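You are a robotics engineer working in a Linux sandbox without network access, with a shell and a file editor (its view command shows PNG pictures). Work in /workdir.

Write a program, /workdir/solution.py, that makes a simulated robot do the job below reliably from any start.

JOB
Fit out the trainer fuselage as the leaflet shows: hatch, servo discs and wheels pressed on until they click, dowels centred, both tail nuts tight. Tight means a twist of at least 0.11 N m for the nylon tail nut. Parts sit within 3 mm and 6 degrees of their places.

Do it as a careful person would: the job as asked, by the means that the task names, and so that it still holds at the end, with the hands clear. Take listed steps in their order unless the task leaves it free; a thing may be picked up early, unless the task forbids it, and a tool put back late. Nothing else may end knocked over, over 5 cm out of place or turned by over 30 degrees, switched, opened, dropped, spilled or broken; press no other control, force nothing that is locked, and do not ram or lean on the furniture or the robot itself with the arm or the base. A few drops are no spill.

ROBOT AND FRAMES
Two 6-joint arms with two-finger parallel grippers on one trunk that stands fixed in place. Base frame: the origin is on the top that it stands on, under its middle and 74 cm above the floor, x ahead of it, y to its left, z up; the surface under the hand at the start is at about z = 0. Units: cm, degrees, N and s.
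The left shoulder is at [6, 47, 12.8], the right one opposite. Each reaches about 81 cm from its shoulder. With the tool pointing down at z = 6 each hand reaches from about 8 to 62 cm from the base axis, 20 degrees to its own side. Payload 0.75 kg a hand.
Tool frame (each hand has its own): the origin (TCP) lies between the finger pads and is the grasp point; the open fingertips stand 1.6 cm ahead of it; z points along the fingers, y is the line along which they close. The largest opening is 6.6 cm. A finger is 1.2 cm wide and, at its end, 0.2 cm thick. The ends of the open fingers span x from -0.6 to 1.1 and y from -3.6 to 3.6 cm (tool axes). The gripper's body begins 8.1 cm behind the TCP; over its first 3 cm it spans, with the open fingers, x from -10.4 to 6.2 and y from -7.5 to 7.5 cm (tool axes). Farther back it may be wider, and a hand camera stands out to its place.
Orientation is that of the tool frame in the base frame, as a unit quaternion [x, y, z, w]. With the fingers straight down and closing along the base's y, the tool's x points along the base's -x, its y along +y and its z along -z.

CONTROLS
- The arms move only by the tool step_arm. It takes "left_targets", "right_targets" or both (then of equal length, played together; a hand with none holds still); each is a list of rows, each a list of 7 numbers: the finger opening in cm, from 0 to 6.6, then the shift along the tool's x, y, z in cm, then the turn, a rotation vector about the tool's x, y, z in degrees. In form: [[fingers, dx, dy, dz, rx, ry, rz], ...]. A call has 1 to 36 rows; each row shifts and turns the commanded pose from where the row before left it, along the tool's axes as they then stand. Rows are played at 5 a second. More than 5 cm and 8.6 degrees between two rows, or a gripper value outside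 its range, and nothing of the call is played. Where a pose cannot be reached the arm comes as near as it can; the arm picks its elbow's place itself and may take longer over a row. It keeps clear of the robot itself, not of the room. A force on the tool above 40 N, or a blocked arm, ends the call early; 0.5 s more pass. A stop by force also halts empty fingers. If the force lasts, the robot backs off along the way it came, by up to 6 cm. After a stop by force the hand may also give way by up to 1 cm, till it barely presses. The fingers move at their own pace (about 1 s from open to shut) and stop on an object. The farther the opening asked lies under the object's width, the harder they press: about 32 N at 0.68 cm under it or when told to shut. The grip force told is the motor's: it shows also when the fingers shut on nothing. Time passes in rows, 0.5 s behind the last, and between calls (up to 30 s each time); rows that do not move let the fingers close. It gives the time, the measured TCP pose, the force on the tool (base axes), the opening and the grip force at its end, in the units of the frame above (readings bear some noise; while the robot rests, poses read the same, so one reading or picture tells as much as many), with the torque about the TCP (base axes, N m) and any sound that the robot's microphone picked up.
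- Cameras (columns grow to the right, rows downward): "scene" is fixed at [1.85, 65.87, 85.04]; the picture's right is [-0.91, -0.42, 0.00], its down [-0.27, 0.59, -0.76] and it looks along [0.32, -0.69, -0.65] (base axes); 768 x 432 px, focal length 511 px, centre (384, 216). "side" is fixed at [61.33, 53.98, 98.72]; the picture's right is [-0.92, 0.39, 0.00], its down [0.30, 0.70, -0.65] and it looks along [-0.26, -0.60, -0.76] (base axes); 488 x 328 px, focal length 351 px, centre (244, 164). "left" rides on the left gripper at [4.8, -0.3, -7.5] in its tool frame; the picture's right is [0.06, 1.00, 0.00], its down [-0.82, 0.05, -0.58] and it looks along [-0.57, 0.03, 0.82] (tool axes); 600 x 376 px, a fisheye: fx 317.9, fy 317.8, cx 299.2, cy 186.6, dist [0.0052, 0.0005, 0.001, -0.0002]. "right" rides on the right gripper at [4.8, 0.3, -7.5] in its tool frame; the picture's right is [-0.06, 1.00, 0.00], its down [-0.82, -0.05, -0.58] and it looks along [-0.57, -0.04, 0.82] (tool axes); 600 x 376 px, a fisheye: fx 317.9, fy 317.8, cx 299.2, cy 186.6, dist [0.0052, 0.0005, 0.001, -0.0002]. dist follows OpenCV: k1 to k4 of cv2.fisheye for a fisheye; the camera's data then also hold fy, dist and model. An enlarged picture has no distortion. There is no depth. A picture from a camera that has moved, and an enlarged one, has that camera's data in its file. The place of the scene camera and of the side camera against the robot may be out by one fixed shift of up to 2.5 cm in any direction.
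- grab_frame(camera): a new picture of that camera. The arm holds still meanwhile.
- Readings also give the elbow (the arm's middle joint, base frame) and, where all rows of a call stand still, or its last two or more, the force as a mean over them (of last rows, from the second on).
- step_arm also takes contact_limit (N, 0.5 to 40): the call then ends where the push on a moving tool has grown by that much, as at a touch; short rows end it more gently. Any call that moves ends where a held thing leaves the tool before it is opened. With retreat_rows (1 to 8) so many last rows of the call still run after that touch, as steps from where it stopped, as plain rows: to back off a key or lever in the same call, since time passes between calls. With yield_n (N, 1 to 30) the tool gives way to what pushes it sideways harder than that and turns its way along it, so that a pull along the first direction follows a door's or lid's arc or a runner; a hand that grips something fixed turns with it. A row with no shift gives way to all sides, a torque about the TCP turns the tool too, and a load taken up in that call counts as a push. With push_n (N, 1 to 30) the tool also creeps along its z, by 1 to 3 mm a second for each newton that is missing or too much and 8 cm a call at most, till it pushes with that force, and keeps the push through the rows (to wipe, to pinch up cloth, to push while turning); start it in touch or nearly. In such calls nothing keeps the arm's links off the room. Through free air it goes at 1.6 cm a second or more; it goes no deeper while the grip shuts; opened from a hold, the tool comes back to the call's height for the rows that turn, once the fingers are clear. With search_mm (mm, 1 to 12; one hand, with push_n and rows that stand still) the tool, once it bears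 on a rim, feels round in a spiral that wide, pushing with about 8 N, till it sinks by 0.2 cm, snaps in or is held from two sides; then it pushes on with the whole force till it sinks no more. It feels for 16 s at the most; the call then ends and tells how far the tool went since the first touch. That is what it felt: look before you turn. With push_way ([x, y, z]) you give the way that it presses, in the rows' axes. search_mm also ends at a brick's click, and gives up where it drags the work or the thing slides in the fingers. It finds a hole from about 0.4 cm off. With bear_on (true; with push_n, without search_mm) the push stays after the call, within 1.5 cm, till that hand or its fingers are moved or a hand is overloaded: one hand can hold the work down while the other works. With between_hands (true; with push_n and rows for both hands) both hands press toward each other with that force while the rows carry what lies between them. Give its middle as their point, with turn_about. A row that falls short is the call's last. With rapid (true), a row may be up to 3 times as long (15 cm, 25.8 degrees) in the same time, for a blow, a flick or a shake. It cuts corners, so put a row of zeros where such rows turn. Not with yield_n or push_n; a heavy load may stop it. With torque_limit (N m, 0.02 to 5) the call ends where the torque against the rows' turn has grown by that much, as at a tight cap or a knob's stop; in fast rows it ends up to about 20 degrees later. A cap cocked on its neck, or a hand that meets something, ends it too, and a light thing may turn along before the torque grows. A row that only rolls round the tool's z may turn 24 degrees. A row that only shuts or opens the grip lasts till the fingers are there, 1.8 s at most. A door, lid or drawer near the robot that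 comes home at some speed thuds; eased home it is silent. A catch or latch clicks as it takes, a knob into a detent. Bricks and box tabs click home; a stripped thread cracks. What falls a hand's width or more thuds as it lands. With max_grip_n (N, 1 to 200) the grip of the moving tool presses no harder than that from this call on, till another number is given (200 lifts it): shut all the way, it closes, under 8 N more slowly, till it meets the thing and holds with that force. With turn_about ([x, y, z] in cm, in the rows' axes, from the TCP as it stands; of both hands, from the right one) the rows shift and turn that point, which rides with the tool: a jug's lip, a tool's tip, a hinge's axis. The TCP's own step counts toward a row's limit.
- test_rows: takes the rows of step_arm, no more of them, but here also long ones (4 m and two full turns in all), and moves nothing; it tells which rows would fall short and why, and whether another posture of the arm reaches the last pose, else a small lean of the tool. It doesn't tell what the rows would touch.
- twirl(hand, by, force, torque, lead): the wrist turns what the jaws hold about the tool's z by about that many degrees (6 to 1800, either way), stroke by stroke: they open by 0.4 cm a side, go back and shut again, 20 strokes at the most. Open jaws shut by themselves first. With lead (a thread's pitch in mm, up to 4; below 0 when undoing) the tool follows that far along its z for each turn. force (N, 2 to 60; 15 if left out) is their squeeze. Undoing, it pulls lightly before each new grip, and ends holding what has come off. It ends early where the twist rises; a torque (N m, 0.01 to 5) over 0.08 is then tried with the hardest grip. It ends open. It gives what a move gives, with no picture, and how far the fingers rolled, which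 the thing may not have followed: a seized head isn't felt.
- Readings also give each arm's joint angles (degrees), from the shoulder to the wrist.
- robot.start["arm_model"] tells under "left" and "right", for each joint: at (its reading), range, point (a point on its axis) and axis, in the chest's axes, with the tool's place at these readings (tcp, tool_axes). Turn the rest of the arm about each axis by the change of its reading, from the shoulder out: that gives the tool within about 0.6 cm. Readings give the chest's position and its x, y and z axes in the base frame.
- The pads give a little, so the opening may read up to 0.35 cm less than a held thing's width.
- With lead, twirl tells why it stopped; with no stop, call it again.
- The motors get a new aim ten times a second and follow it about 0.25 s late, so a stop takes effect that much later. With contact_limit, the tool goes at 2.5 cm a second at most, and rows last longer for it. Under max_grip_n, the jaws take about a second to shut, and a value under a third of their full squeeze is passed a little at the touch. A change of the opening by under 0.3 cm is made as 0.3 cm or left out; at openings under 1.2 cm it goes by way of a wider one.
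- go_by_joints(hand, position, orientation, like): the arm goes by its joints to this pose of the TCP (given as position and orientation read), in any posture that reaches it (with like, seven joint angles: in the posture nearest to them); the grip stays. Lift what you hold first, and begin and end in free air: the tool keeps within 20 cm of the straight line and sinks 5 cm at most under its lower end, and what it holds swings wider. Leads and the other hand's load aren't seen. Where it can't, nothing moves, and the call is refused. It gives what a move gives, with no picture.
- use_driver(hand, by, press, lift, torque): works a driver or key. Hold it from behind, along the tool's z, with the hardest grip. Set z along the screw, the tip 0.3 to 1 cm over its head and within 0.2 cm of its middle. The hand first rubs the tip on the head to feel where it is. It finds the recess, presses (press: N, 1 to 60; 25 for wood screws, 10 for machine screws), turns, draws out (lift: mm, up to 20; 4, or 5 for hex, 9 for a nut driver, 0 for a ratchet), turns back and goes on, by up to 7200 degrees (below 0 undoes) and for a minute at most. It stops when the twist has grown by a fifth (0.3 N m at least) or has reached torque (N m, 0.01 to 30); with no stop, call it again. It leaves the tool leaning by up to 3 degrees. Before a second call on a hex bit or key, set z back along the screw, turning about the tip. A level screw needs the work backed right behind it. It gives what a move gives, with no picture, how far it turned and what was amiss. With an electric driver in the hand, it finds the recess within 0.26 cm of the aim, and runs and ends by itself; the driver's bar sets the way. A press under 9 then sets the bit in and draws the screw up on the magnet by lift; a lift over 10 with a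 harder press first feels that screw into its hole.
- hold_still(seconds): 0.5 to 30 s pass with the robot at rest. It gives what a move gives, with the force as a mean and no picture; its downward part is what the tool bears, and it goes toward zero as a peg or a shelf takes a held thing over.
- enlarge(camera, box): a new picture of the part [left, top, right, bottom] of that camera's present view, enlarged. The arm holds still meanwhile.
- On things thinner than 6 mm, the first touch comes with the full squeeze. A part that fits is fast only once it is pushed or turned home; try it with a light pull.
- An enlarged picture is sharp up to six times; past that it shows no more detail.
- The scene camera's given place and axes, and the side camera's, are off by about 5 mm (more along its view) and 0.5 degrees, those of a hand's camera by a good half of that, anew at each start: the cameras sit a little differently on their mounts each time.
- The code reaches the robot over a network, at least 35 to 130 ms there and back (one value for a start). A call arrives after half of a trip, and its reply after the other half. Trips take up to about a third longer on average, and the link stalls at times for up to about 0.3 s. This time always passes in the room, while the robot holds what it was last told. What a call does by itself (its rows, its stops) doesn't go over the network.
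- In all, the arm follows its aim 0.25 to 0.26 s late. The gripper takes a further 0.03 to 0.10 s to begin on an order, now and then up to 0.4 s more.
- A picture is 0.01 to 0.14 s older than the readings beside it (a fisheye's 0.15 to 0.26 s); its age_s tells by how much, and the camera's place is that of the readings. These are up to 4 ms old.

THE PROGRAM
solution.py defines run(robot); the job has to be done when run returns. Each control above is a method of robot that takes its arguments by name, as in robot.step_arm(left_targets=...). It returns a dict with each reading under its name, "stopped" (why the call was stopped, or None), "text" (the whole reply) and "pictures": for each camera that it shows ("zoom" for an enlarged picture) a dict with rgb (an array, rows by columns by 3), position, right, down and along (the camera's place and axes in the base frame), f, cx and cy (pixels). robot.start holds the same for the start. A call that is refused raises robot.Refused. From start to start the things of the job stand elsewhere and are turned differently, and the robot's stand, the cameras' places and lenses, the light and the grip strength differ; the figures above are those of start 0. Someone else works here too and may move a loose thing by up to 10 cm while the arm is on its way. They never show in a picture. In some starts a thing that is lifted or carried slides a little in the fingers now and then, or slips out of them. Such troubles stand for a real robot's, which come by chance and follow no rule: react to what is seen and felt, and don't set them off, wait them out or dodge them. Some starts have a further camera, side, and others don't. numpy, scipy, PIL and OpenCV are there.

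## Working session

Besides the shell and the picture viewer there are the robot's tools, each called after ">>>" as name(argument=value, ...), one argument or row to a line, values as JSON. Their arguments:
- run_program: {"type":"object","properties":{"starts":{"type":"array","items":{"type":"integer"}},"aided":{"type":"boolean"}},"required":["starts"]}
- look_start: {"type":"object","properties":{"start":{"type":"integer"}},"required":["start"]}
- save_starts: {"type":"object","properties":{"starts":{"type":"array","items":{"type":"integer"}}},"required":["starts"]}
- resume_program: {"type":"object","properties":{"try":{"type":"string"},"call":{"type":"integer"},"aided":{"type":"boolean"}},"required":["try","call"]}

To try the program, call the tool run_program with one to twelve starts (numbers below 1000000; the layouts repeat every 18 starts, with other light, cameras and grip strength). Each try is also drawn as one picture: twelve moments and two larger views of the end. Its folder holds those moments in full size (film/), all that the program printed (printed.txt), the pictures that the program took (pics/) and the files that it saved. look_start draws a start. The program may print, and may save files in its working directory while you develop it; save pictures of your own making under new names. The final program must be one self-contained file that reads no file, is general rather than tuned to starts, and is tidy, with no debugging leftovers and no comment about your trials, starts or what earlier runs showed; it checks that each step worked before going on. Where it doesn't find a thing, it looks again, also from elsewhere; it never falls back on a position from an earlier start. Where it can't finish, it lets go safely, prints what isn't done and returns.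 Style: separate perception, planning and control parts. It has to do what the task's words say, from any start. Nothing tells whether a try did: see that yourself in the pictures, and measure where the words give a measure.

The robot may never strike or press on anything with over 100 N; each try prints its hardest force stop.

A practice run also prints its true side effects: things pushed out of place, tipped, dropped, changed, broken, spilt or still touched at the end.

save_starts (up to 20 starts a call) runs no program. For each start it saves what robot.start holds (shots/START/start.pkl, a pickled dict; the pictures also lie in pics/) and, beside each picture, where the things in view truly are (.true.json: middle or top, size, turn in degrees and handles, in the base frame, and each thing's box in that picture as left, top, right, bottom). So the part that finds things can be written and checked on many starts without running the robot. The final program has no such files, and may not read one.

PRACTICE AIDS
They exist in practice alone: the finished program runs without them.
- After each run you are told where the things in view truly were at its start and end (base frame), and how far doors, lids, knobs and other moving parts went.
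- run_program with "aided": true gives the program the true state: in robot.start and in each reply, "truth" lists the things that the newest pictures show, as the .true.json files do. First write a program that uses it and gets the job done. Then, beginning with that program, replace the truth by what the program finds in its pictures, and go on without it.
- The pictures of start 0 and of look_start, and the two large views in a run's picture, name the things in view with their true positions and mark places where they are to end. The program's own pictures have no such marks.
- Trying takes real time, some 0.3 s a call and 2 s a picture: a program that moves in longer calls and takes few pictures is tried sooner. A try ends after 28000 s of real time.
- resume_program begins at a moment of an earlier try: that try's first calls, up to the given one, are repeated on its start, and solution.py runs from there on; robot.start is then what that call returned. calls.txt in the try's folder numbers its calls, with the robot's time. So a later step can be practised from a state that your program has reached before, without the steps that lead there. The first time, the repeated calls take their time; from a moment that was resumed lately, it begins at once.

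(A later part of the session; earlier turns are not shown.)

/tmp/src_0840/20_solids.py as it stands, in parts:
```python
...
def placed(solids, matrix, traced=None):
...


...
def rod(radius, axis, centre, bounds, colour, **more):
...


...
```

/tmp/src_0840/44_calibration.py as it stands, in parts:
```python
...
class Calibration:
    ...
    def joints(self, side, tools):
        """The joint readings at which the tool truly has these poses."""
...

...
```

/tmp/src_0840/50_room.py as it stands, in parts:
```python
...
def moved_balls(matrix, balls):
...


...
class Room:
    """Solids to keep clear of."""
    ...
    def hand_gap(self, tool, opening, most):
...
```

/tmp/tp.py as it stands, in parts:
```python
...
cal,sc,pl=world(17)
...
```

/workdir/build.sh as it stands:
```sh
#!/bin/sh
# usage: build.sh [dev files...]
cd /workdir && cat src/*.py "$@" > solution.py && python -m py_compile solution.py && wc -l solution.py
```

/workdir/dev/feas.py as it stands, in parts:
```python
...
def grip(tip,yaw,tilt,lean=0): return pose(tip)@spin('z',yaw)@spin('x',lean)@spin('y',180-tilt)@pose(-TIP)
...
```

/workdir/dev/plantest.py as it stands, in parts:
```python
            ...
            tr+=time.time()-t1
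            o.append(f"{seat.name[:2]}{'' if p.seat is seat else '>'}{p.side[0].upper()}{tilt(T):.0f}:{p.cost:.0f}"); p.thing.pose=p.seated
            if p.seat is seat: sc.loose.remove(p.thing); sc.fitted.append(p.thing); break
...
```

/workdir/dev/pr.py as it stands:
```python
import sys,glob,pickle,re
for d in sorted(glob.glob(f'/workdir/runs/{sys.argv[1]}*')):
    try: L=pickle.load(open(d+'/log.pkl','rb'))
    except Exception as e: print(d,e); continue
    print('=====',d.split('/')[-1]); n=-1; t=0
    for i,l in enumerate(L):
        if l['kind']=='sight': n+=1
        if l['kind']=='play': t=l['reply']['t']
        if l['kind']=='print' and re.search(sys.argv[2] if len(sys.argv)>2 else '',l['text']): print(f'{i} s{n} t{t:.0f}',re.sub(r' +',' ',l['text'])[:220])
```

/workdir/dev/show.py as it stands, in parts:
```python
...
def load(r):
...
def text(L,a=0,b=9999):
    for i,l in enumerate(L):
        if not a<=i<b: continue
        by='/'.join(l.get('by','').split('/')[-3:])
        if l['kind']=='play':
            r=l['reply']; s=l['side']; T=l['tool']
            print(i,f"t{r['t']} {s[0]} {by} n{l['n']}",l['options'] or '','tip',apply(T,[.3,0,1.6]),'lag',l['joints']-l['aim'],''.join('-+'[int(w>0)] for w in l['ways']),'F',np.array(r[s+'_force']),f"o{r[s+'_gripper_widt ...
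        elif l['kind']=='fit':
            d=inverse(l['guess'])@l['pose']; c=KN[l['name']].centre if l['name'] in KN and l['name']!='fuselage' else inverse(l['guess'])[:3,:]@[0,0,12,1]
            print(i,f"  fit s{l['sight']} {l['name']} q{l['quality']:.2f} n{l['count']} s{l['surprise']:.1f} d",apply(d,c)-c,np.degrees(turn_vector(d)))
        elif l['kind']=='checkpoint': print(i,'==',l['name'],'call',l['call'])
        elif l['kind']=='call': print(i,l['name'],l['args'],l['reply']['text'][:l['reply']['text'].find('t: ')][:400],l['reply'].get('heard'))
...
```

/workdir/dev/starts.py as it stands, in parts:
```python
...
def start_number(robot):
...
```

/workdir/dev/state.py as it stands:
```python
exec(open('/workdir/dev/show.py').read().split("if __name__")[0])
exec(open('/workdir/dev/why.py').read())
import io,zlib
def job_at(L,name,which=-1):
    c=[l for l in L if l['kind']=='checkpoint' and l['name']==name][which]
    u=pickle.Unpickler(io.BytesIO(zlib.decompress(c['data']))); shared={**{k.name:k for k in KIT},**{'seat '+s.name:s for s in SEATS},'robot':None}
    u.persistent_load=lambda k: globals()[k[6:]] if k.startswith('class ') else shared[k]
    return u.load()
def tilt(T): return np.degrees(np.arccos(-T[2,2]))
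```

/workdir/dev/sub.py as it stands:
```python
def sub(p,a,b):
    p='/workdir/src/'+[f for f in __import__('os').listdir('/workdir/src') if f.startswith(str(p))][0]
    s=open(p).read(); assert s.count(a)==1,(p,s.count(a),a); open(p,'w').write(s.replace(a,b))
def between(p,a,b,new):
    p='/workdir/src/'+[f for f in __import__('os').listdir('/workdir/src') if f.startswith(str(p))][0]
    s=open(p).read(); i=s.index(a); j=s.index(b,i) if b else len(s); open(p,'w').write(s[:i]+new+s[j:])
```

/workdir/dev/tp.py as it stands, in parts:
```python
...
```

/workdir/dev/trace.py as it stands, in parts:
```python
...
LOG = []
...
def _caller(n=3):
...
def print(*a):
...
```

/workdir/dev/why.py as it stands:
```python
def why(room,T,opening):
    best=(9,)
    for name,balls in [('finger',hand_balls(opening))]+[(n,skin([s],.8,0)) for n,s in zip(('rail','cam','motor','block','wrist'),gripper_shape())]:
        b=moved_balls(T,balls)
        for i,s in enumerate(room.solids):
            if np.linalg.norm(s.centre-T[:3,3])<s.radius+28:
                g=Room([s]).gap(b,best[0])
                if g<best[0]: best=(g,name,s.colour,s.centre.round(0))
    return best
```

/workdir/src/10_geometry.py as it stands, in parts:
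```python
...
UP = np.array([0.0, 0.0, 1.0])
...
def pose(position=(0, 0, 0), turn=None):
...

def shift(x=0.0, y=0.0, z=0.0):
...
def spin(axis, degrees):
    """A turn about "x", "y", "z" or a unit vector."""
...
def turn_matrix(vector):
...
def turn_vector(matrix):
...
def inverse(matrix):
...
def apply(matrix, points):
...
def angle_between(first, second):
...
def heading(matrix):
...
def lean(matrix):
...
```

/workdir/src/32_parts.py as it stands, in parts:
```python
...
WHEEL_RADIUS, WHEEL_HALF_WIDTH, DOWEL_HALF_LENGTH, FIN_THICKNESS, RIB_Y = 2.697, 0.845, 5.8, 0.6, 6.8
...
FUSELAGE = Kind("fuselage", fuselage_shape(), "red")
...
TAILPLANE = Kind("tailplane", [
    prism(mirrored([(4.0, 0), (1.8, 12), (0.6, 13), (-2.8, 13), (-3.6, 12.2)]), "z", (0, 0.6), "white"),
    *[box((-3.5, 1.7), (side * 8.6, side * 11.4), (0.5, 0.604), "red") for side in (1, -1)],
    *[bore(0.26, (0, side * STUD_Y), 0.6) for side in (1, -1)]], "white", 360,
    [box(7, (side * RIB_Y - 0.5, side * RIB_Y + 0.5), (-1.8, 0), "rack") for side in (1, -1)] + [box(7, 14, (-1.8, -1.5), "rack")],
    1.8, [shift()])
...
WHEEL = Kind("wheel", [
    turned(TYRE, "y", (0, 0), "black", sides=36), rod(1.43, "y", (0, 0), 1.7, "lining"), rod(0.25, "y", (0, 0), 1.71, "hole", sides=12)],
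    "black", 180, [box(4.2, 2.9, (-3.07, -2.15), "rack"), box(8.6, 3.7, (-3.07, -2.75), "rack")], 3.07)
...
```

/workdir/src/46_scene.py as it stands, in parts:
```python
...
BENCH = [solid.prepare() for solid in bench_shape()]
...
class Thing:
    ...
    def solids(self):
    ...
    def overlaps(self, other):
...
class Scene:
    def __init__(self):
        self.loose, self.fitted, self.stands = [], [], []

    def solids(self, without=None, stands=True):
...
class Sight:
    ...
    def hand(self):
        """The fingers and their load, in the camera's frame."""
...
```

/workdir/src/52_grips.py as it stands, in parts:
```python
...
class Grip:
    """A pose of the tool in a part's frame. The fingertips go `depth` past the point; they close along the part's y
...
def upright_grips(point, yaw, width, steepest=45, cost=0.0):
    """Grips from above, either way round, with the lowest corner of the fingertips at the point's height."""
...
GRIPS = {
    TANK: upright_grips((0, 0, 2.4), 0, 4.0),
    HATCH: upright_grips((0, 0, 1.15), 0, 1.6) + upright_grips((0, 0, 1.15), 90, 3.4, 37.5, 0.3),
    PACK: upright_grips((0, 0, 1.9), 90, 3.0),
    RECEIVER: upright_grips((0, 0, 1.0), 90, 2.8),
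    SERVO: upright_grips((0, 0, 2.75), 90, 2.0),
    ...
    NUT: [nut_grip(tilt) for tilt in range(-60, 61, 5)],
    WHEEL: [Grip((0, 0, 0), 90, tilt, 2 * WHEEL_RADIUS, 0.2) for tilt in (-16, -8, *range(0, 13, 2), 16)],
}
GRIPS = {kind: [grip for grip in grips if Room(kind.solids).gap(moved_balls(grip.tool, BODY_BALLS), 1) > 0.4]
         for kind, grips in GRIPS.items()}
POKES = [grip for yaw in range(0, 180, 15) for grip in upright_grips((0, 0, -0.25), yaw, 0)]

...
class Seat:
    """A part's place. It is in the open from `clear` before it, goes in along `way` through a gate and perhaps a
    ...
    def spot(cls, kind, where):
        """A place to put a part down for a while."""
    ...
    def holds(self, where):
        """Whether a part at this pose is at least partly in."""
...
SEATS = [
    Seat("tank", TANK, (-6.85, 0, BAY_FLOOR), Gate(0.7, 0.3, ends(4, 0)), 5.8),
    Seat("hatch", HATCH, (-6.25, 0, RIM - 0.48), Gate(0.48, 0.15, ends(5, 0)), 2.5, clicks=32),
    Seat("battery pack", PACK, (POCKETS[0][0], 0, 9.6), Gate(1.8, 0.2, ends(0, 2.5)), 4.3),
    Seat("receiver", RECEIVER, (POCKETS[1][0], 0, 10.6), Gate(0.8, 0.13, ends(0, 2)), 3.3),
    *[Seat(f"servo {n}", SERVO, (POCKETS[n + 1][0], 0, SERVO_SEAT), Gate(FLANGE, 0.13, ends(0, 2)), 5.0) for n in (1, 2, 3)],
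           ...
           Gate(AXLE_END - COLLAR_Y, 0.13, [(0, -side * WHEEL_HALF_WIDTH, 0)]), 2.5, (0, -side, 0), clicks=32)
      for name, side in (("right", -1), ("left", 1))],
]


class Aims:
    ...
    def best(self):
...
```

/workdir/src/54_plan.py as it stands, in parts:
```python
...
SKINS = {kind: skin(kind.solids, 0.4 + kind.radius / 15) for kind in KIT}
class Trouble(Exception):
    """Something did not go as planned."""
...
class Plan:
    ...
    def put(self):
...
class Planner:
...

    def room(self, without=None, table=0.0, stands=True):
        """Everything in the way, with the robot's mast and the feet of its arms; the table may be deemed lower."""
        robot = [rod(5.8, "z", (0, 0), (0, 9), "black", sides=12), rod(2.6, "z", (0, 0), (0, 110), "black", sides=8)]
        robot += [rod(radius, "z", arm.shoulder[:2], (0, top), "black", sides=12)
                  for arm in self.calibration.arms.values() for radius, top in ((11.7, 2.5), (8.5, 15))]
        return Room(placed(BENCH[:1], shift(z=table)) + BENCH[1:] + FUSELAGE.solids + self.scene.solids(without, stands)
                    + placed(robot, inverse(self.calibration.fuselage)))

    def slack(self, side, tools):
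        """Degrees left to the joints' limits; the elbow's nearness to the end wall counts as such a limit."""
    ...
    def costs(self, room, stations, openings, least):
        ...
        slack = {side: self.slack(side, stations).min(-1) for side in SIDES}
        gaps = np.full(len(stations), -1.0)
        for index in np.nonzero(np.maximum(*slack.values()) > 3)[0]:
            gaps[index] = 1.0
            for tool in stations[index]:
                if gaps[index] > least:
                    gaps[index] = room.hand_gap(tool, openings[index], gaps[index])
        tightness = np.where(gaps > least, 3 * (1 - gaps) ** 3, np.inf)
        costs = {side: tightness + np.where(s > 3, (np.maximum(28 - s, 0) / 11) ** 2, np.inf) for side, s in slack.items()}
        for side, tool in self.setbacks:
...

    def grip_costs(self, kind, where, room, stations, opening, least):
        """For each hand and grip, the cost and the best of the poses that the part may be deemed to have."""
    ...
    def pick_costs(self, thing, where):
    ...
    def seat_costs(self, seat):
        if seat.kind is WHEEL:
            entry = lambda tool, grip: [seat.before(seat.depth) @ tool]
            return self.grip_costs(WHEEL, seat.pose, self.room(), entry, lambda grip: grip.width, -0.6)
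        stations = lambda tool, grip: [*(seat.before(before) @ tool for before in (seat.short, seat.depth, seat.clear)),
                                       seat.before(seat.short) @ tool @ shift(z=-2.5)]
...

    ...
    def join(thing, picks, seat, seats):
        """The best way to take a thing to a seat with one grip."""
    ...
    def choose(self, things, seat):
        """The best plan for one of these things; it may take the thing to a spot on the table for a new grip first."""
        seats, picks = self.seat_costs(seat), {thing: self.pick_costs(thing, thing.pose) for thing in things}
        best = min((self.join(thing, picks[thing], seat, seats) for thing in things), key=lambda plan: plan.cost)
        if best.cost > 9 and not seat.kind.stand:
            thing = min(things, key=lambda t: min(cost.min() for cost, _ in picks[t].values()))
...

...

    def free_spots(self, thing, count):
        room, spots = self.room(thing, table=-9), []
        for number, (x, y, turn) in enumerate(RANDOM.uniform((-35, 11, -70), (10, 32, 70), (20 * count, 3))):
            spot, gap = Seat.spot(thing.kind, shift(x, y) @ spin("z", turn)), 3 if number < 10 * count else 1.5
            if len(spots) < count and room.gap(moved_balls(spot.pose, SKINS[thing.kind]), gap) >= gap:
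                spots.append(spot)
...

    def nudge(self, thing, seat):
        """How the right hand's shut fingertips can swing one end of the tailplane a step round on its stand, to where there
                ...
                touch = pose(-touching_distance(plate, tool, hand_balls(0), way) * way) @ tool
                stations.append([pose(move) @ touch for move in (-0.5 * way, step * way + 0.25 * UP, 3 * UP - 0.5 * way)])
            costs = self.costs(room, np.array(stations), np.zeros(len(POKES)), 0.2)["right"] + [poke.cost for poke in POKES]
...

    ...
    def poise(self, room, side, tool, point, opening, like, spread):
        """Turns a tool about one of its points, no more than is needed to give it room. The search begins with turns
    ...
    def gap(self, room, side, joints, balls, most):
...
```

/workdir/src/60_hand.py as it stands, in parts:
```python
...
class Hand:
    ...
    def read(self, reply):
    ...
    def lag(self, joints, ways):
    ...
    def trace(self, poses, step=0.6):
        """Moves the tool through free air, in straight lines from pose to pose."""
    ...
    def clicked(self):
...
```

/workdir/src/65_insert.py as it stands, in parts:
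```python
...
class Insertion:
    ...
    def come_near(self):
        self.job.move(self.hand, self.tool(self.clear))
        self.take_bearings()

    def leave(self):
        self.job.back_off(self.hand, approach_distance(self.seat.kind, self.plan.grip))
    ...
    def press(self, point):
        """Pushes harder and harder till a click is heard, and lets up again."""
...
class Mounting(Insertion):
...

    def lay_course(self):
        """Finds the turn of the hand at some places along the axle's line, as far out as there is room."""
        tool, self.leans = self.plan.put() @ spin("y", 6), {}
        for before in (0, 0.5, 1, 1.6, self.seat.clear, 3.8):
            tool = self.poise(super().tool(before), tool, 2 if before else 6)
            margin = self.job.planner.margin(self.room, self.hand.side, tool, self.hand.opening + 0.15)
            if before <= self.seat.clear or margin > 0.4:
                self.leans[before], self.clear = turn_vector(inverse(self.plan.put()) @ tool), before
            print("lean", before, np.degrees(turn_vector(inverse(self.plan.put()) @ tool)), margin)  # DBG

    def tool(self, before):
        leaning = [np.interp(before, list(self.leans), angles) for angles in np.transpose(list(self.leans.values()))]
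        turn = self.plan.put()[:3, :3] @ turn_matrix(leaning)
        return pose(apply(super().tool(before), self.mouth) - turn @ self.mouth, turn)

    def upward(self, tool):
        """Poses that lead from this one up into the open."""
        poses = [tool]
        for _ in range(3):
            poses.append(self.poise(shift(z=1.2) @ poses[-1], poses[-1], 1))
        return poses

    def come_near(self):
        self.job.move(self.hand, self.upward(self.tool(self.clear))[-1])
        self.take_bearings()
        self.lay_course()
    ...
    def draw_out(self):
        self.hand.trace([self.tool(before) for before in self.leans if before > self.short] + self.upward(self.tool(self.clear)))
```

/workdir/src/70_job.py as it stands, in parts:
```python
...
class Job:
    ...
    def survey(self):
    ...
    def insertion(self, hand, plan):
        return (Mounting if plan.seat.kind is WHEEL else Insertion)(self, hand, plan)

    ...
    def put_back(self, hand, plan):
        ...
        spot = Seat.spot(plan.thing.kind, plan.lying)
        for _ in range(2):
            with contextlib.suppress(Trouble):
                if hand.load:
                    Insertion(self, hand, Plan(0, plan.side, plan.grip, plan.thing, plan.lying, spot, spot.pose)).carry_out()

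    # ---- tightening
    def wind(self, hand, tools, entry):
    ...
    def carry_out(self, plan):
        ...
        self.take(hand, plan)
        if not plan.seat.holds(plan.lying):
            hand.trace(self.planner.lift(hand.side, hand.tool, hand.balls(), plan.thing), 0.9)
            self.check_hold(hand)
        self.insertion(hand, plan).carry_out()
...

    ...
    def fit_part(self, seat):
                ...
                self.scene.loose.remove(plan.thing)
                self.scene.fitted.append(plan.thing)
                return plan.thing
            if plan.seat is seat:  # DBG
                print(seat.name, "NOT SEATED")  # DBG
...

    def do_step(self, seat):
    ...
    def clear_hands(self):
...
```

View /workdir/v/a.png

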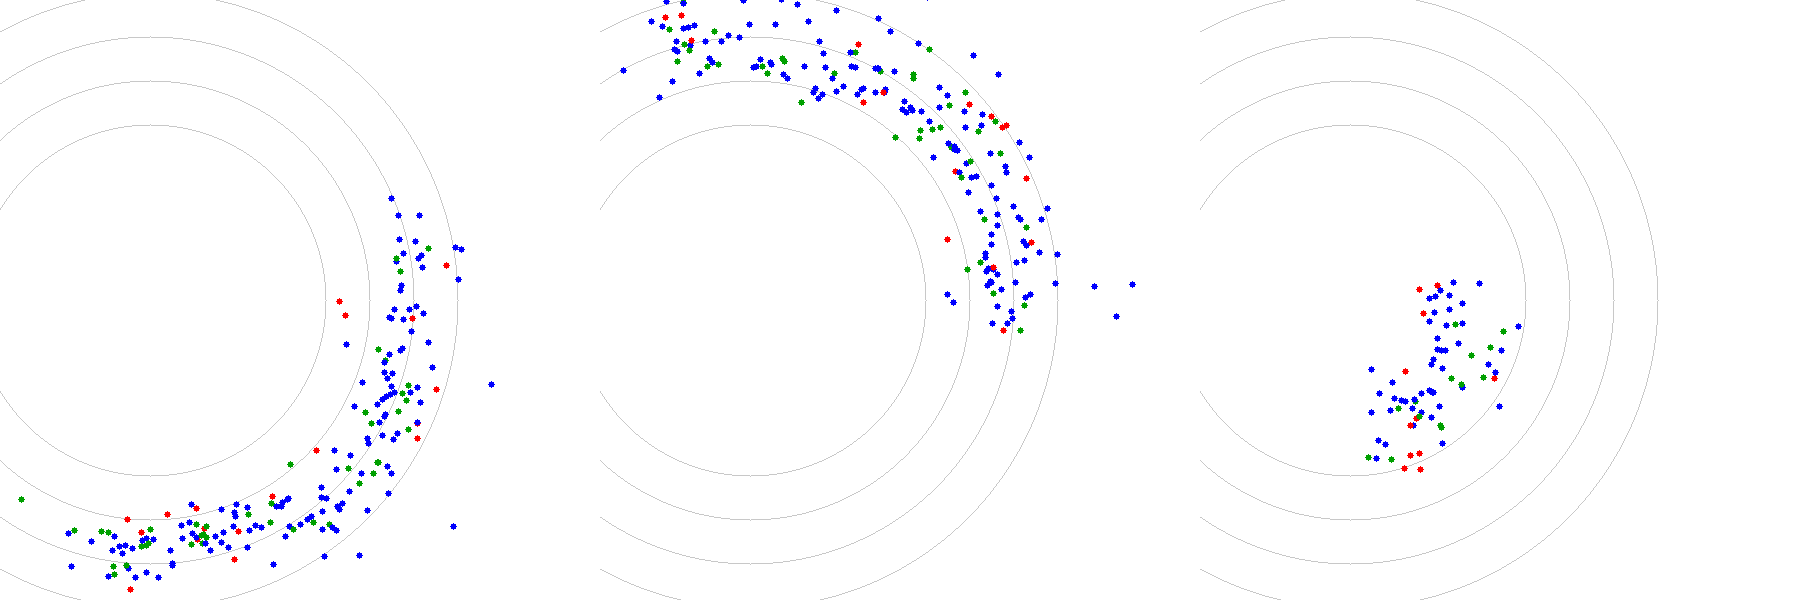

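```bash
cd /workdir; python dev/pr.py 027_start '^(tailplane|nudging|dragged)' | grep -v "^=====.*\(t0\|t10\|t14\|t15\|t4\|t5\)$" | grep -v " try \| short \|seen" | cut -c1-200 | awk '!/TROUBLE/ || ++c[$4 $5 $6 FNR%1]<6'; cat > /tmp/a.py <<'E'
exec(open('/workdir/dev/state.py').read())
for r in ('027_start1','027_start6','027_start2','027_start9'):
    L=load(r); job=job_at(L,'tailplane'); pl=job.planner; thing=next(t for t in job.scene.loose if t.kind is TAILPLANE); seat=SEATS[12]
    print(r,thing.pose[:3,3],heading(thing.pose),lean(thing.pose))
    seats,room,plate,stands=pl.seat_costs(seat),pl.room(thing),Room(thing.solids()),Room(job.scene.stands)
    swung = lambda end, distance: (thing.pose @ shift(y=-end * RIB_Y) @ spin("z", -end * np.degrees(distance / (RIB_Y + 10))) @ shift(y=end * RIB_Y))
    for end in (1,-1):
        for d in (-3.6,-2.6,-1.6,1.6,2.6,3.6,4.6):
            w=swung(end,d); print('  ',end,d,[round(stands.gap(moved_balls(w,np.array([[x,0,-1.65,0]])),1),2) for x in (-1.5,0.8)],round(pl.join(thing,pl.pick_costs(thing,w),seat,seats).cost,1),end=';')
        print()
E
python /tmp/a.py
```

```text
===== 027_start1
170 s22 t209 tailplane TROUBLE it lies where no hand can get at it
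177 s23 t227 tailplane TROUBLE it lies where no hand can get at it
183 s24 t236 tailplane TROUBLE it lies where no hand can get at it
189 s25 t244 tailplane TROUBLE it lies where no hand can get at it
195 s26 t252 tailplane TROUBLE it lies where no hand can get at it
243 s34 t341 tailplane FAILED it would not go into its place
===== 027_start13
207 s28 t267 nudging [-67.82 -2.15 1.8 ] -32.43 [-59.57 4.37 3.28] [ 0.36 -0.12 -0.92] [ 0.04 0.06 -0.02]
214 s29 t277 dragged to [-67.66 -2.6 1.84] -17.91 due [-68.6 -1.72 1.79] -24.93
225 s30 t291 tailplane grip miss [-0.07 -0.03 -0.06] width -0.1 tilt 15.3 right 27.3
253 s35 t307 tailplane done at 221.4 307.4
===== 027_start2
279 s43 t373 nudging [-70. 5.55 1.77] -3.69 [-74.03 15.23 2.87] [-0.51 0.33 -0.79] [-0.03 -0.14 -0.03]
286 s44 t383 dragged to [-70.46 4.81 1.82] -17.78 due [-69.12 5.44 1.76] -11.2
296 s45 t396 tailplane grip miss [-0.04 0.01 -0.07] width -0.14 tilt 0.09 right 28.2
342 s53 t421 tailplane done at 345.8 420.7
===== 027_start6
332 s51 t436 tailplane FAILED it would not go into its place
===== 027_start8
207 s28 t271 nudging [-69.53 8.12 1.82] -6.3 [-73.12 17.97 2.96] [-0.49 0.36 -0.79] [0.05 0.01 0.06]
214 s29 t282 dragged to [-70.12 7.59 1.82] -19.19 due [-68.65 7.96 1.82] -13.8
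224 s30 t293 tailplane grip miss [-0.06 0.03 -0.06] width -0.08 tilt 0.25 right 33.3
253 s35 t312 tailplane done at 227.3 311.5
===== 027_start9
225 s31 t313 nudging [-70.22 -4.53 1.8 ] -0.45 [-74.67 5.82 2.9 ] [-0.59 -0.16 -0.79] [ 0.05 -0.02 -0.04]
232 s32 t324 dragged to [-70.69 -5.13 1.84] -14.55 due [-69.33 -4.59 1.8 ] -7.95
242 s33 t337 tailplane grip miss [ 0.15 -0.04 -0.1 ] width -0.16 tilt 15.3 right 32.6
274 s39 t358 tailplane done at 233.7 357.9
027_start1 [-71.24  14.89   1.85] 5.732977279266955 0.30671413178154006
   1 -3.6 [np.float64(-0.15), np.float64(-0.15)] inf;   1 -2.6 [np.float64(-0.15), np.float64(-0.15)] inf;   1 -1.6 [np.float64(-0.15), np.float64(-0.15)] inf;   1 1.6 [np.float64(-0.15), np.float64(-0.15)] inf;   1 2.6 [np.float64(-0.15), np.float64(-0.15)] inf;   1 3.6 [np.float64(-0.15), np.float64(-0.15)] inf;   1 4.6 [np.float64(-0.15), np.float64(-0.15)] inf;
   -1 -3.6 [np.float64(-0.15), np.float64(-0.15)] inf;   -1 -2.6 [np.float64(-0.15), np.float64(-0.15)] inf;   -1 -1.6 [np.float64(-0.15), np.float64(-0.15)] inf;   -1 1.6 [np.float64(-0.15), np.float64(-0.15)] inf;   -1 2.6 [np.float64(-0.15), np.float64(-0.15)] inf;   -1 3.6 [np.float64(-0.15), np.float64(-0.15)] 2.3;   -1 4.6 [np.float64(-0.15), np.float64(-0.15)] 0.4;
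027_start6 [-71.34   5.18   1.9 ] -6.265970741989361 0.5251796432309356
   1 -3.6 [np.float64(-0.15), np.float64(-0.15)] inf;   1 -2.6 [np.float64(-0.15), np.float64(-0.15)] inf;   1 -1.6 [np.float64(-0.15), np.float64(-0.15)] inf;   1 1.6 [np.float64(-0.15), np.float64(-0.15)] inf;   1 2.6 [np.float64(-0.15), np.float64(-0.15)] inf;   1 3.6 [np.float64(-0.15), np.float64(-0.15)] 1.7;   1 4.6 [np.float64(-0.15), np.float64(-0.15)] 0.8;
   -1 -3.6 [np.float64(-0.15), np.float64(-0.15)] inf;   -1 -2.6 [np.float64(-0.15), np.float64(-0.15)] inf;   -1 -1.6 [np.float64(-0.15), np.float64(-0.15)] inf;   -1 1.6 [np.float64(-0.15), np.float64(-0.15)] inf;   -1 2.6 [np.float64(-0.15), np.float64(-0.15)] inf;   -1 3.6 [np.float64(-0.15), np.float64(-0.15)] inf;   -1 4.6 [np.float64(-0.15), np.float64(-0.15)] 10.9;
027_start2 [-70.     5.42   1.89] -3.4385736679102727 0.3161497343564041
   1 -3.6 [np.float64(-0.15), np.float64(-0.15)] inf;   1 -2.6 [np.float64(-0.15), np.float64(-0.15)] inf;   1 -1.6 [np.float64(-0.15), np.float64(-0.15)] inf;   1 1.6 [np.float64(-0.15), np.float64(-0.15)] inf;   1 2.6 [np.float64(-0.15), np.float64(-0.15)] 2.1;   1 3.6 [np.float64(-0.15), np.float64(-0.15)] 0.4;   1 4.6 [np.float64(-0.15), np.float64(-0.15)] 0.3;
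   -1 -3.6 [np.float64(-0.15), np.float64(-0.15)] inf;   -1 -2.6 [np.float64(-0.15), np.float64(-0.15)] inf;   -1 -1.6 [np.float64(-0.15), np.float64(-0.15)] inf;   -1 1.6 [np.float64(-0.15), np.float64(-0.15)] inf;   -1 2.6 [np.float64(-0.15), np.float64(-0.15)] inf;   -1 3.6 [np.float64(-0.15), np.float64(-0.15)] 2.1;   -1 4.6 [np.float64(-0.15), np.float64(-0.15)] 2.7;
027_start9 [-70.26  -4.39   1.91] -0.6164750945612458 0.40646455865936704
   1 -3.6 [np.float64(-0.15), np.float64(-0.15)] inf;   1 -2.6 [np.float64(-0.15), np.float64(-0.15)] inf;   1 -1.6 [np.float64(-0.15), np.float64(-0.15)] inf;   1 1.6 [np.float64(-0.15), np.float64(-0.15)] inf;   1 2.6 [np.float64(-0.15), np.float64(-0.15)] 1.3;   1 3.6 [np.float64(-0.15), np.float64(-0.15)] 0.1;   1 4.6 [np.float64(-0.15), np.float64(-0.15)] 2.0;
   -1 -3.6 [np.float64(-0.15), np.float64(-0.15)] inf;   -1 -2.6 [np.float64(-0.15), np.float64(-0.15)] inf;   -1 -1.6 [np.float64(-0.15), np.float64(-0.15)] inf;   -1 1.6 [np.float64(-0.15), np.float64(-0.15)] inf;   -1 2.6 [np.float64(-0.15), np.float64(-0.15)] inf;   -1 3.6 [np.float64(-0.15), np.float64(-0.15)] 1.3;   -1 4.6 [np.float64(-0.15), np.float64(-0.15)] 0.2;
```

```bash
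cd /workdir; cat > /tmp/e.py <<'E'
exec(open('/workdir/dev/sub.py').read())
# --- feet of the arms
sub(54,'''    def room(self, without=None, table=0.0, stands=True):
        """Everything in the way, with the robot's mast and the feet of its arms; the table may be deemed lower."""
        robot = [rod(5.8, "z", (0, 0), (0, 9), "black", sides=12), rod(2.6, "z", (0, 0), (0, 110), "black", sides=8)]
        robot += [rod(radius, "z", arm.shoulder[:2], (0, top), "black", sides=12)
                  for arm in self.calibration.arms.values() for radius, top in ((11.7, 2.5), (8.5, 15))]
        return Room(placed(BENCH[:1], shift(z=table)) + BENCH[1:] + FUSELAGE.solids + self.scene.solids(without, stands)
                    + placed(robot, inverse(self.calibration.fuselage)))
''','''    def trunk(self, margin=0.0):
        """The robot's mast and the feet of its arms."""
        rods = [((0, 0), 5.8, 9), ((0, 0), 2.6, 110)]
        rods += [(arm.shoulder[:2], *size) for arm in self.calibration.arms.values() for size in ((11.3, 7.5), (8.5, 15))]
        return placed([rod(radius + margin, "z", centre, (0, top + margin), "black", sides=16) for centre, radius, top in rods],
                      inverse(self.calibration.fuselage))

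    def room(self, without=None, table=0.0, stands=True):
        """Everything in the way; the table may be deemed lower."""
        return Room(placed(BENCH[:1], shift(z=table)) + BENCH[1:] + FUSELAGE.solids + self.scene.solids(without, stands) + self.trunk())
''')
sub(54,'''        gaps = np.full(len(stations), -1.0)
        for index in np.nonzero(np.maximum(*slack.values()) > 3)[0]:
            gaps[index] = 1.0
            for tool in stations[index]:
                if gaps[index] > least:
                    gaps[index] = room.hand_gap(tool, openings[index], gaps[index])
        tightness = np.where(gaps > least, 3 * (1 - gaps) ** 3, np.inf)
''','''        tightness, trunk = np.full(len(stations), np.inf), Room(self.trunk(1.5))
        for index in np.nonzero(np.maximum(*slack.values()) > 3)[0]:
            gap = 1.0
            for tool in stations[index]:
                gap = room.hand_gap(tool, openings[index], gap) if gap > least else gap
            if gap > least:
                tightness[index] = 3 * (1 - gap) ** 3 + 6 * trunk.hand_gap(stations[index, 0], openings[index], 0) ** 2
''')
# --- wheels by their faces, to an empty slot
sub(52,'''    WHEEL: [Grip((0, 0, 0), 90, tilt, 2 * WHEEL_RADIUS, 0.2) for tilt in (-16, -8, *range(0, 13, 2), 16)],
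''','''    WHEEL: [Grip((0, 0, 0), 90, tilt, 2 * WHEEL_RADIUS, 0.2) for tilt in (-16, -8, *range(0, 13, 2), 16)]
    + [Grip((0, 0, 0), 0, 0, 2 * WHEEL_HALF_WIDTH, -0.5)],
''')
sub(52,'''POKES = [grip for yaw in range(0, 180, 15) for grip in upright_grips((0, 0, -0.25), yaw, 0)]''',
'''POKES = [grip for yaw in range(0, 180, 15) for z, cost in ((-0.25, 0), (0.15, 1)) for grip in upright_grips((0, 0, z), yaw, 0, 45, cost)]''')
sub(54,'''        if seat.kind is WHEEL:
            entry = lambda tool, grip: [seat.before(seat.depth) @ tool]
            return self.grip_costs(WHEEL, seat.pose, self.room(), entry, lambda grip: grip.width, -0.6)
''','''        if seat in AXLES:
            entry = lambda tool, grip: [seat.before(seat.depth) @ tool]
            costs = self.grip_costs(WHEEL, seat.pose, self.room(), entry, lambda grip: grip.width, -0.6)
            hub_free = [grip.width > WHEEL_RADIUS for grip in GRIPS[WHEEL]]
            return {side: (np.where(hub_free, cost, np.inf), poses) for side, (cost, poses) in costs.items()}
''')
sub(52,'''      for name, side in (("right", -1), ("left", 1))],
]
''','''      for name, side in (("right", -1), ("left", 1))],
]
AXLES = [seat for seat in SEATS if seat.kind is WHEEL]
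''')
sub(54,'''        if best.cost > 9 and not seat.kind.stand:''','''        if best.cost > 9:''')
sub(54,'''it may take the thing to a spot on the table for a new grip first.''','''it may take the thing to another spot for a new grip first.''')
sub(54,'''    def free_spots(self, thing, count):
        room, spots''','''    def free_spots(self, thing, count):
        """Places on the table or, for a thing that comes on a stand, those that others like it have left."""
        if thing.kind.stand:
            return [Seat.spot(kind, where) for kind, where in self.scene.vacated if kind is thing.kind]
        room, spots''')
sub(46,'''        self.loose, self.fitted, self.stands = [], [], []
''','''        self.loose, self.fitted, self.stands, self.vacated = [], [], [], []
''')
sub(70,'''                self.scene.fitted.append(plan.thing)
''','''                self.scene.fitted.append(plan.thing)
                self.scene.vacated.append((seat.kind, plan.lying))
''')
sub(70,'''(Mounting if plan.seat.kind is WHEEL else Insertion)''','''(Mounting if plan.seat in AXLES else Insertion)''')
sub(54,'''for move in (-0.5 * way, step * way + 0.25 * UP, 3 * UP - 0.5 * way)])''','''for move in (-0.35 * way, step * way + 0.15 * UP, 3 * UP - 0.35 * way)])''')
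# --- mounting
sub(65,'''        for _ in range(2):
            if seat.clicks and not hand.clicked():
                self.press(self.point)
''','''        for _ in range(2):
            if seat.clicks and not hand.clicked() and self.short < 0.75:
                self.press(self.point)
        if seat.clicks and not hand.clicked() and self.short > 0.45:
            raise Trouble("it sticks")
''')
between(65,'''    def lay_course(self):''','''    def upward(self''','''    def lay_course(self):
        """Finds the turn of the hand at some places along the axle's line, and the best of them to come down at."""
        tool, merits, self.course_hold = self.plan.put() @ spin("y", 6), {}, self.hand.hold
        for before in (0, 0.5, 1, 1.6, 2.5, 3.8, 5.2):
            tool = self.poise(super().tool(before), tool, 2 if before else 6)
            margin = self.job.planner.margin(self.room, self.hand.side, tool, self.hand.opening + 0.15)
            footing = self.room.gap(moved_balls(self.seat.before(before) @ self.seat.pose, SKINS[WHEEL]), 0.1)
            self.leans[before] = turn_vector(inverse(self.plan.put()) @ tool)
            merits[before] = min(margin, 0.4) + footing - 0.02 * abs(before - 3.6)
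            print("lean", before, np.degrees(turn_vector(inverse(self.plan.put()) @ tool)), margin, footing)  # DBG
        self.clear = max((2.5, 3.8, 5.2), key=merits.get)

    def take_bearings(self, measure_hold=True):
        super().take_bearings(measure_hold)
        if angle_between(self.hand.hold, self.course_hold) > 4 and self.short > self.seat.depth:
            self.lay_course()

    def tool(self, before):
        """At first the mouth is kept on the axle's line; once the axle squares the wheel up, its middle is."""
        leaning = [np.interp(before, list(self.leans), angles) for angles in np.transpose(list(self.leans.values()))]
        turn = self.plan.put()[:3, :3] @ turn_matrix(leaning)
        anchor = self.point + np.clip((before - self.seat.depth + 1) / 0.7, 0, 1) * (self.mouth - self.point)
        return pose(apply(super().tool(before), anchor) - turn @ anchor, turn)

''')
sub(65,'''        self.take_bearings()
        self.lay_course()
        self.hand.trace''','''        self.take_bearings()
        self.hand.trace''')
sub(65,'''for before in self.leans if before > self.short]''','''for before in self.leans if self.short < before < self.clear]''')
E
python /tmp/e.py; cat >> dev/trace.py <<'E'
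_hand_send = Hand.send
def _send(h, joints):
    before = h.joints.copy()
    try: _hand_send(h, joints)
    finally: LOG.append(dict(kind="send", by=_caller(), side=h.side, aim=joints, before=before, joints=h.joints.copy(), ways=h.ways.copy(), bias=h.bias.copy(), lag=h.lag(joints, h.ways), tool=h.tool, t=h.reply["t"], force=h.reply[h.side + "_force"]))
Hand.send = _send
E
python - <<'E'
s=open('/workdir/dev/show.py').read()
s=s.replace("        elif l['kind']=='checkpoint'","""        elif l['kind']=='send': print(i,f"t{l['t']} send",'cmd',(l['aim']-l['lag'])[:3],'aim',l['aim'][:3],'err',l['joints']-l['aim'],''.join('-+'[int(w>0)] for w in l['ways']),'bias',l['bias'][:3],'tip',apply(l['tool'],[.3,0,1.6]))
        elif l['kind']=='checkpoint'""")
open('/workdir/dev/show.py','w').write(s)
E
./build.sh; (python dev/plantest.py 2 3 0 &  python dev/plantest.py 1 13 6; wait); cat /tmp/tp.py
```

```text
2347 solution.py
1 (39, 7.5) taL15:4 haL15:0 baR0:3 reR7:2 seR7:2 seR15:2 seR23:5 seR0:0 seR7:0 seR0:0 frR20:1 reR20:1 tailplane NONE fi>L23:1 fiR0:0 leR30:1 riR20:1 riL42:1 leL0:0 15s/6s
2 (39, 17.5) taL0:2 haL0:0 baR30:3 reR15:2 seR7:2 seR7:2 seR0:2 seR7:0 seR15:0 seR30:2 frL20:1 reR10:1 tailplane NONE fi>L38:1 fiR30:1 leR10:0 riR15:1 riL24:0 left wheel NONE 17s/7s
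13 (39, 17.5) taL0:2 haL0:0 baL22:3 reR15:2 seR7:2 seR7:2 seR7:2 seR0:0 seR0:0 seR15:0 frL20:1 reR10:1 tailplane NONE fi>L8:0 fiR0:0 leR10:1 riR15:1 riL24:0 leL8:0 15s/6s
3 (39, 17.5) taL8:3 haL0:0 baR30:3 reR15:2 seR7:2 seR7:2 seR7:2 seR0:0 seR0:0 seR7:0 frL20:1 reR10:1 taR0:4 fi>L0:0 fiR23:1 leR10:0 riR25:5 riL24:0 leL8:0 16s/7s
6 (39, 17.5) taL0:2 haL0:0 baL23:3 reR15:2 seR7:2 seR0:2 seR23:5 seR0:0 seR0:0 seR7:0 frL20:1 reR10:1 tailplane NONE fi>L38:2 fiR0:0 leR10:0 riR20:1 riL24:0 leL8:0 18s/8s
0 (44, 2.5) ta>L30:2 taR15:5 haR23:1 baR7:2 reR7:2 seR7:2 seR7:2 seR8:2 seR0:0 seR0:0 seR15:0 frR20:1 reR20:1 taR15:0 fi>L23:6 fiR0:0 leR25:1 riR60:6 riR18:7 leL18:0 19s/7s
exec(open('/workdir/dev/plantest.py').read().split("if __name__")[0])
for n in (1,2,6,8,9,13,3,16):
    cal,sc,pl=world(n); sh=apply(inverse(cal.fuselage),cal.arms['right'].shoulder)
    t=[t for t in sc.loose if t.kind is TAILPLANE][0]
    for k in range(5):
        p=pl.choose([t],SEATS[12])
        if p: print(n,'grip',round(p.cost,1),p.pick()[:3,3].round(1),round(tilt(p.pick())),'r',round(np.linalg.norm((p.pick()[:3,3]-sh)[:2]),1)); break
        try: a,b,due=pl.nudge(t,SEATS[12])
        except Trouble as e: print(n,e); break
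        print(n,t.pose[:2,3],round(heading(t.pose)),'->',due[:2,3],round(heading(due)),'poke',a[:3,3],b[:3,3],'z',a[:3,2]); t.pose=due
cal,sc,pl=world(17)
for i in (12,13):
    t=[t for t in sc.loose if t.kind is SEATS[i].kind][0]; t.pose=SEATS[i].pose
for n in (17,0,1,7,2,14):
    cal.state[:2]=ORIGIN[n]
    for i in (14,15):
        nut=Thing(NUT,SEATS[i].pose); t0=time.time()
        print(n,i,[(s[0],len(T),round(tilt(T[0])),int(e)) for s,T,e in itertools.islice(pl.swings(nut,SEATS[i]),4)],round(time.time()-t0,1))
```

```bash
cd /workdir; cat > /tmp/e.py <<'E'
exec(open('/workdir/dev/sub.py').read())
sub(70,'''                self.scene.vacated.append((seat.kind, plan.lying))
''','')
sub(70,'''        if not plan.seat.holds(plan.lying):
            hand.trace(self.planner.lift''','''        if not plan.seat.holds(plan.lying):
            self.scene.traces.append(Thing(plan.thing.kind, plan.lying))
            hand.trace(self.planner.lift''')
sub(46,'self.vacated','self.traces')
sub(54,'''            return [Seat.spot(kind, where) for kind, where in self.scene.vacated if kind is thing.kind]''','''            return [Seat.spot(thing.kind, trace.pose) for trace in self.scene.traces
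                    if trace.kind is thing.kind and not any(trace.overlaps(other) for other in self.scene.loose)]''')
s=open('/workdir/dev/plantest.py').read()
s=s.replace("; p.thing.pose=p.seated","; p.thing.pose=p.seated; sc.traces.append(Thing(seat.kind,p.lying))"); open('/workdir/dev/plantest.py','w').write(s)
E
python /tmp/e.py; ./build.sh; (python dev/plantest.py 2 & sed -n '1,/t.pose=due/p' /tmp/tp.py > /tmp/tp2.py; python /tmp/tp2.py; wait)
cat > /tmp/a.py <<'E'
exec(open('/workdir/dev/state.py').read())
for r in ('027_start1','027_start6'):
    L=load(r); job=job_at(L,'tailplane'); pl=job.planner; thing=next(t for t in job.scene.loose if t.kind is TAILPLANE); seat=SEATS[12]
    a,b,due=pl.nudge(thing,seat); print(a[:3,3],a[:3,2],a[:3,1],b[:3,3],heading(due),pl.room(thing).hand_gap(a,0,2))
E
python /tmp/a.py
```

```text
2348 solution.py
1 [-71.1   14.88] 6 -> [-70.22  15.03] 14 poke [-74.44   4.79   2.94] [-71.91   5.05   3.09] z [-0.57 -0.22 -0.79]
1 [-70.22  15.03] 14 -> [-69.37  15.29] 21 poke [-71.94   4.33   3.1 ] [-69.46   4.93   3.25] z [-0.37 -0.09 -0.92]
1 grip 0.4 [-66.5   6.1   3. ] 15 r 29.4
2 [-69.9    5.41] -3 -> [-69.02   5.31] -11 poke [-73.91  15.03   2.94] [-71.36  14.89   3.09] z [-0.51  0.33 -0.79]
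2 grip 2.6 [-67.9  14.5   3. ] 0 r 18.9
6 [-71.2    5.22] -6 -> [-70.32   5.07] -14 poke [-74.34  14.93   3.22] [-71.8   14.66   3.37] z [-0.57  0.42 -0.71]
6 [-70.32   5.07] -14 -> [-69.47   4.81] -21 poke [-72.51  15.26   2.94] [-70.03  14.66   3.09] z [-0.44  0.42 -0.79]
6 grip 1.0 [-66.4  14.9   2.8] 15 r 18.2
8 [-69.5    8.12] -6 -> [-68.62   7.97] -14 poke [-73.    17.93   2.94] [-70.46  17.67   3.09] z [-0.49  0.36 -0.79]
8 grip 1.5 [-67.1  16.9   2.8] 15 r 16.4
9 [-70.2  -4.4] 0 -> [-69.31  -4.46] -8 poke [-74.58   5.91   2.94] [-72.03   5.91   3.09] z [-0.59 -0.16 -0.79]
9 grip 10.2 [-68.6   7.1   2.8] 15 r 32.2
13 [-67.57  -2.19] -32 -> [-68.35  -1.77] -24 poke [-59.5    4.45   3.33] [-61.66   5.8    3.48] z [ 0.37 -0.11 -0.92]
13 [-68.35  -1.77] -24 -> [-68.95  -1.53] -19 poke [-61.06   5.89   3.3 ] [-62.83   6.7    3.45] z [ 0.24 -0.11 -0.97]
13 grip 0.4 [-66.6   7.2   2.8] 15 r 25.9
3 grip 3.5 [-67.5   2.9   3. ] 0 r 30.2
16 grip 1.7 [-67.6   3.3   3. ] 0 r 29.8
2 (39, 17.5) taL0:2 haL0:0 baR30:3 reR15:2 seR7:2 seR7:2 seR0:2 seR7:0 seR15:0 seR30:2 frL20:1 reR10:1 tailplane NONE fi>L38:1 fiR30:1 leR10:0 riR15:1 riL24:0 le>L3:0 leL0:0 18s/6s
[-73.92   4.89   3.44] [-0.57 -0.22 -0.79] [-0.35  0.94 -0.  ] [-71.38   5.14   3.58] 13.2360328614447 1.0189997226556926
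[-74.42  14.9    3.37] [-0.58  0.42 -0.7 ] [ 0.59  0.81 -0.  ] [-71.89  14.62   3.5 ] -13.769300737057131 0.6541869489780083
```

```bash
cd /workdir; cat > dev/x3.py <<'E'
TIME_LIMIT = 1900
def experiment(robot):
    n = start_number(robot)
    job = Job(robot); job.survey()
    todo = {5: (16, 17), 2: (16, 17, 12), 6: (12, 13, 16), 1: (12, 13, 14, 15), 3: (12, 13, 14, 15), 0: (12, 13, 14, 15), 11: (12, 13, 14, 15)}.get(n, (10, 11, 16, 17))
    for i in todo:
        try: job.do_step(SEATS[i]); print(SEATS[i].name, "done at", job.hands["left"].reply["t"], job.hands["right"].reply["t"])
        except Trouble as e: print(SEATS[i].name, "FAILED", e); break
    job.clear_hands()
E
./build.sh dev/trace.py dev/starts.py dev/x3.py
```

```text
2463 solution.py
```

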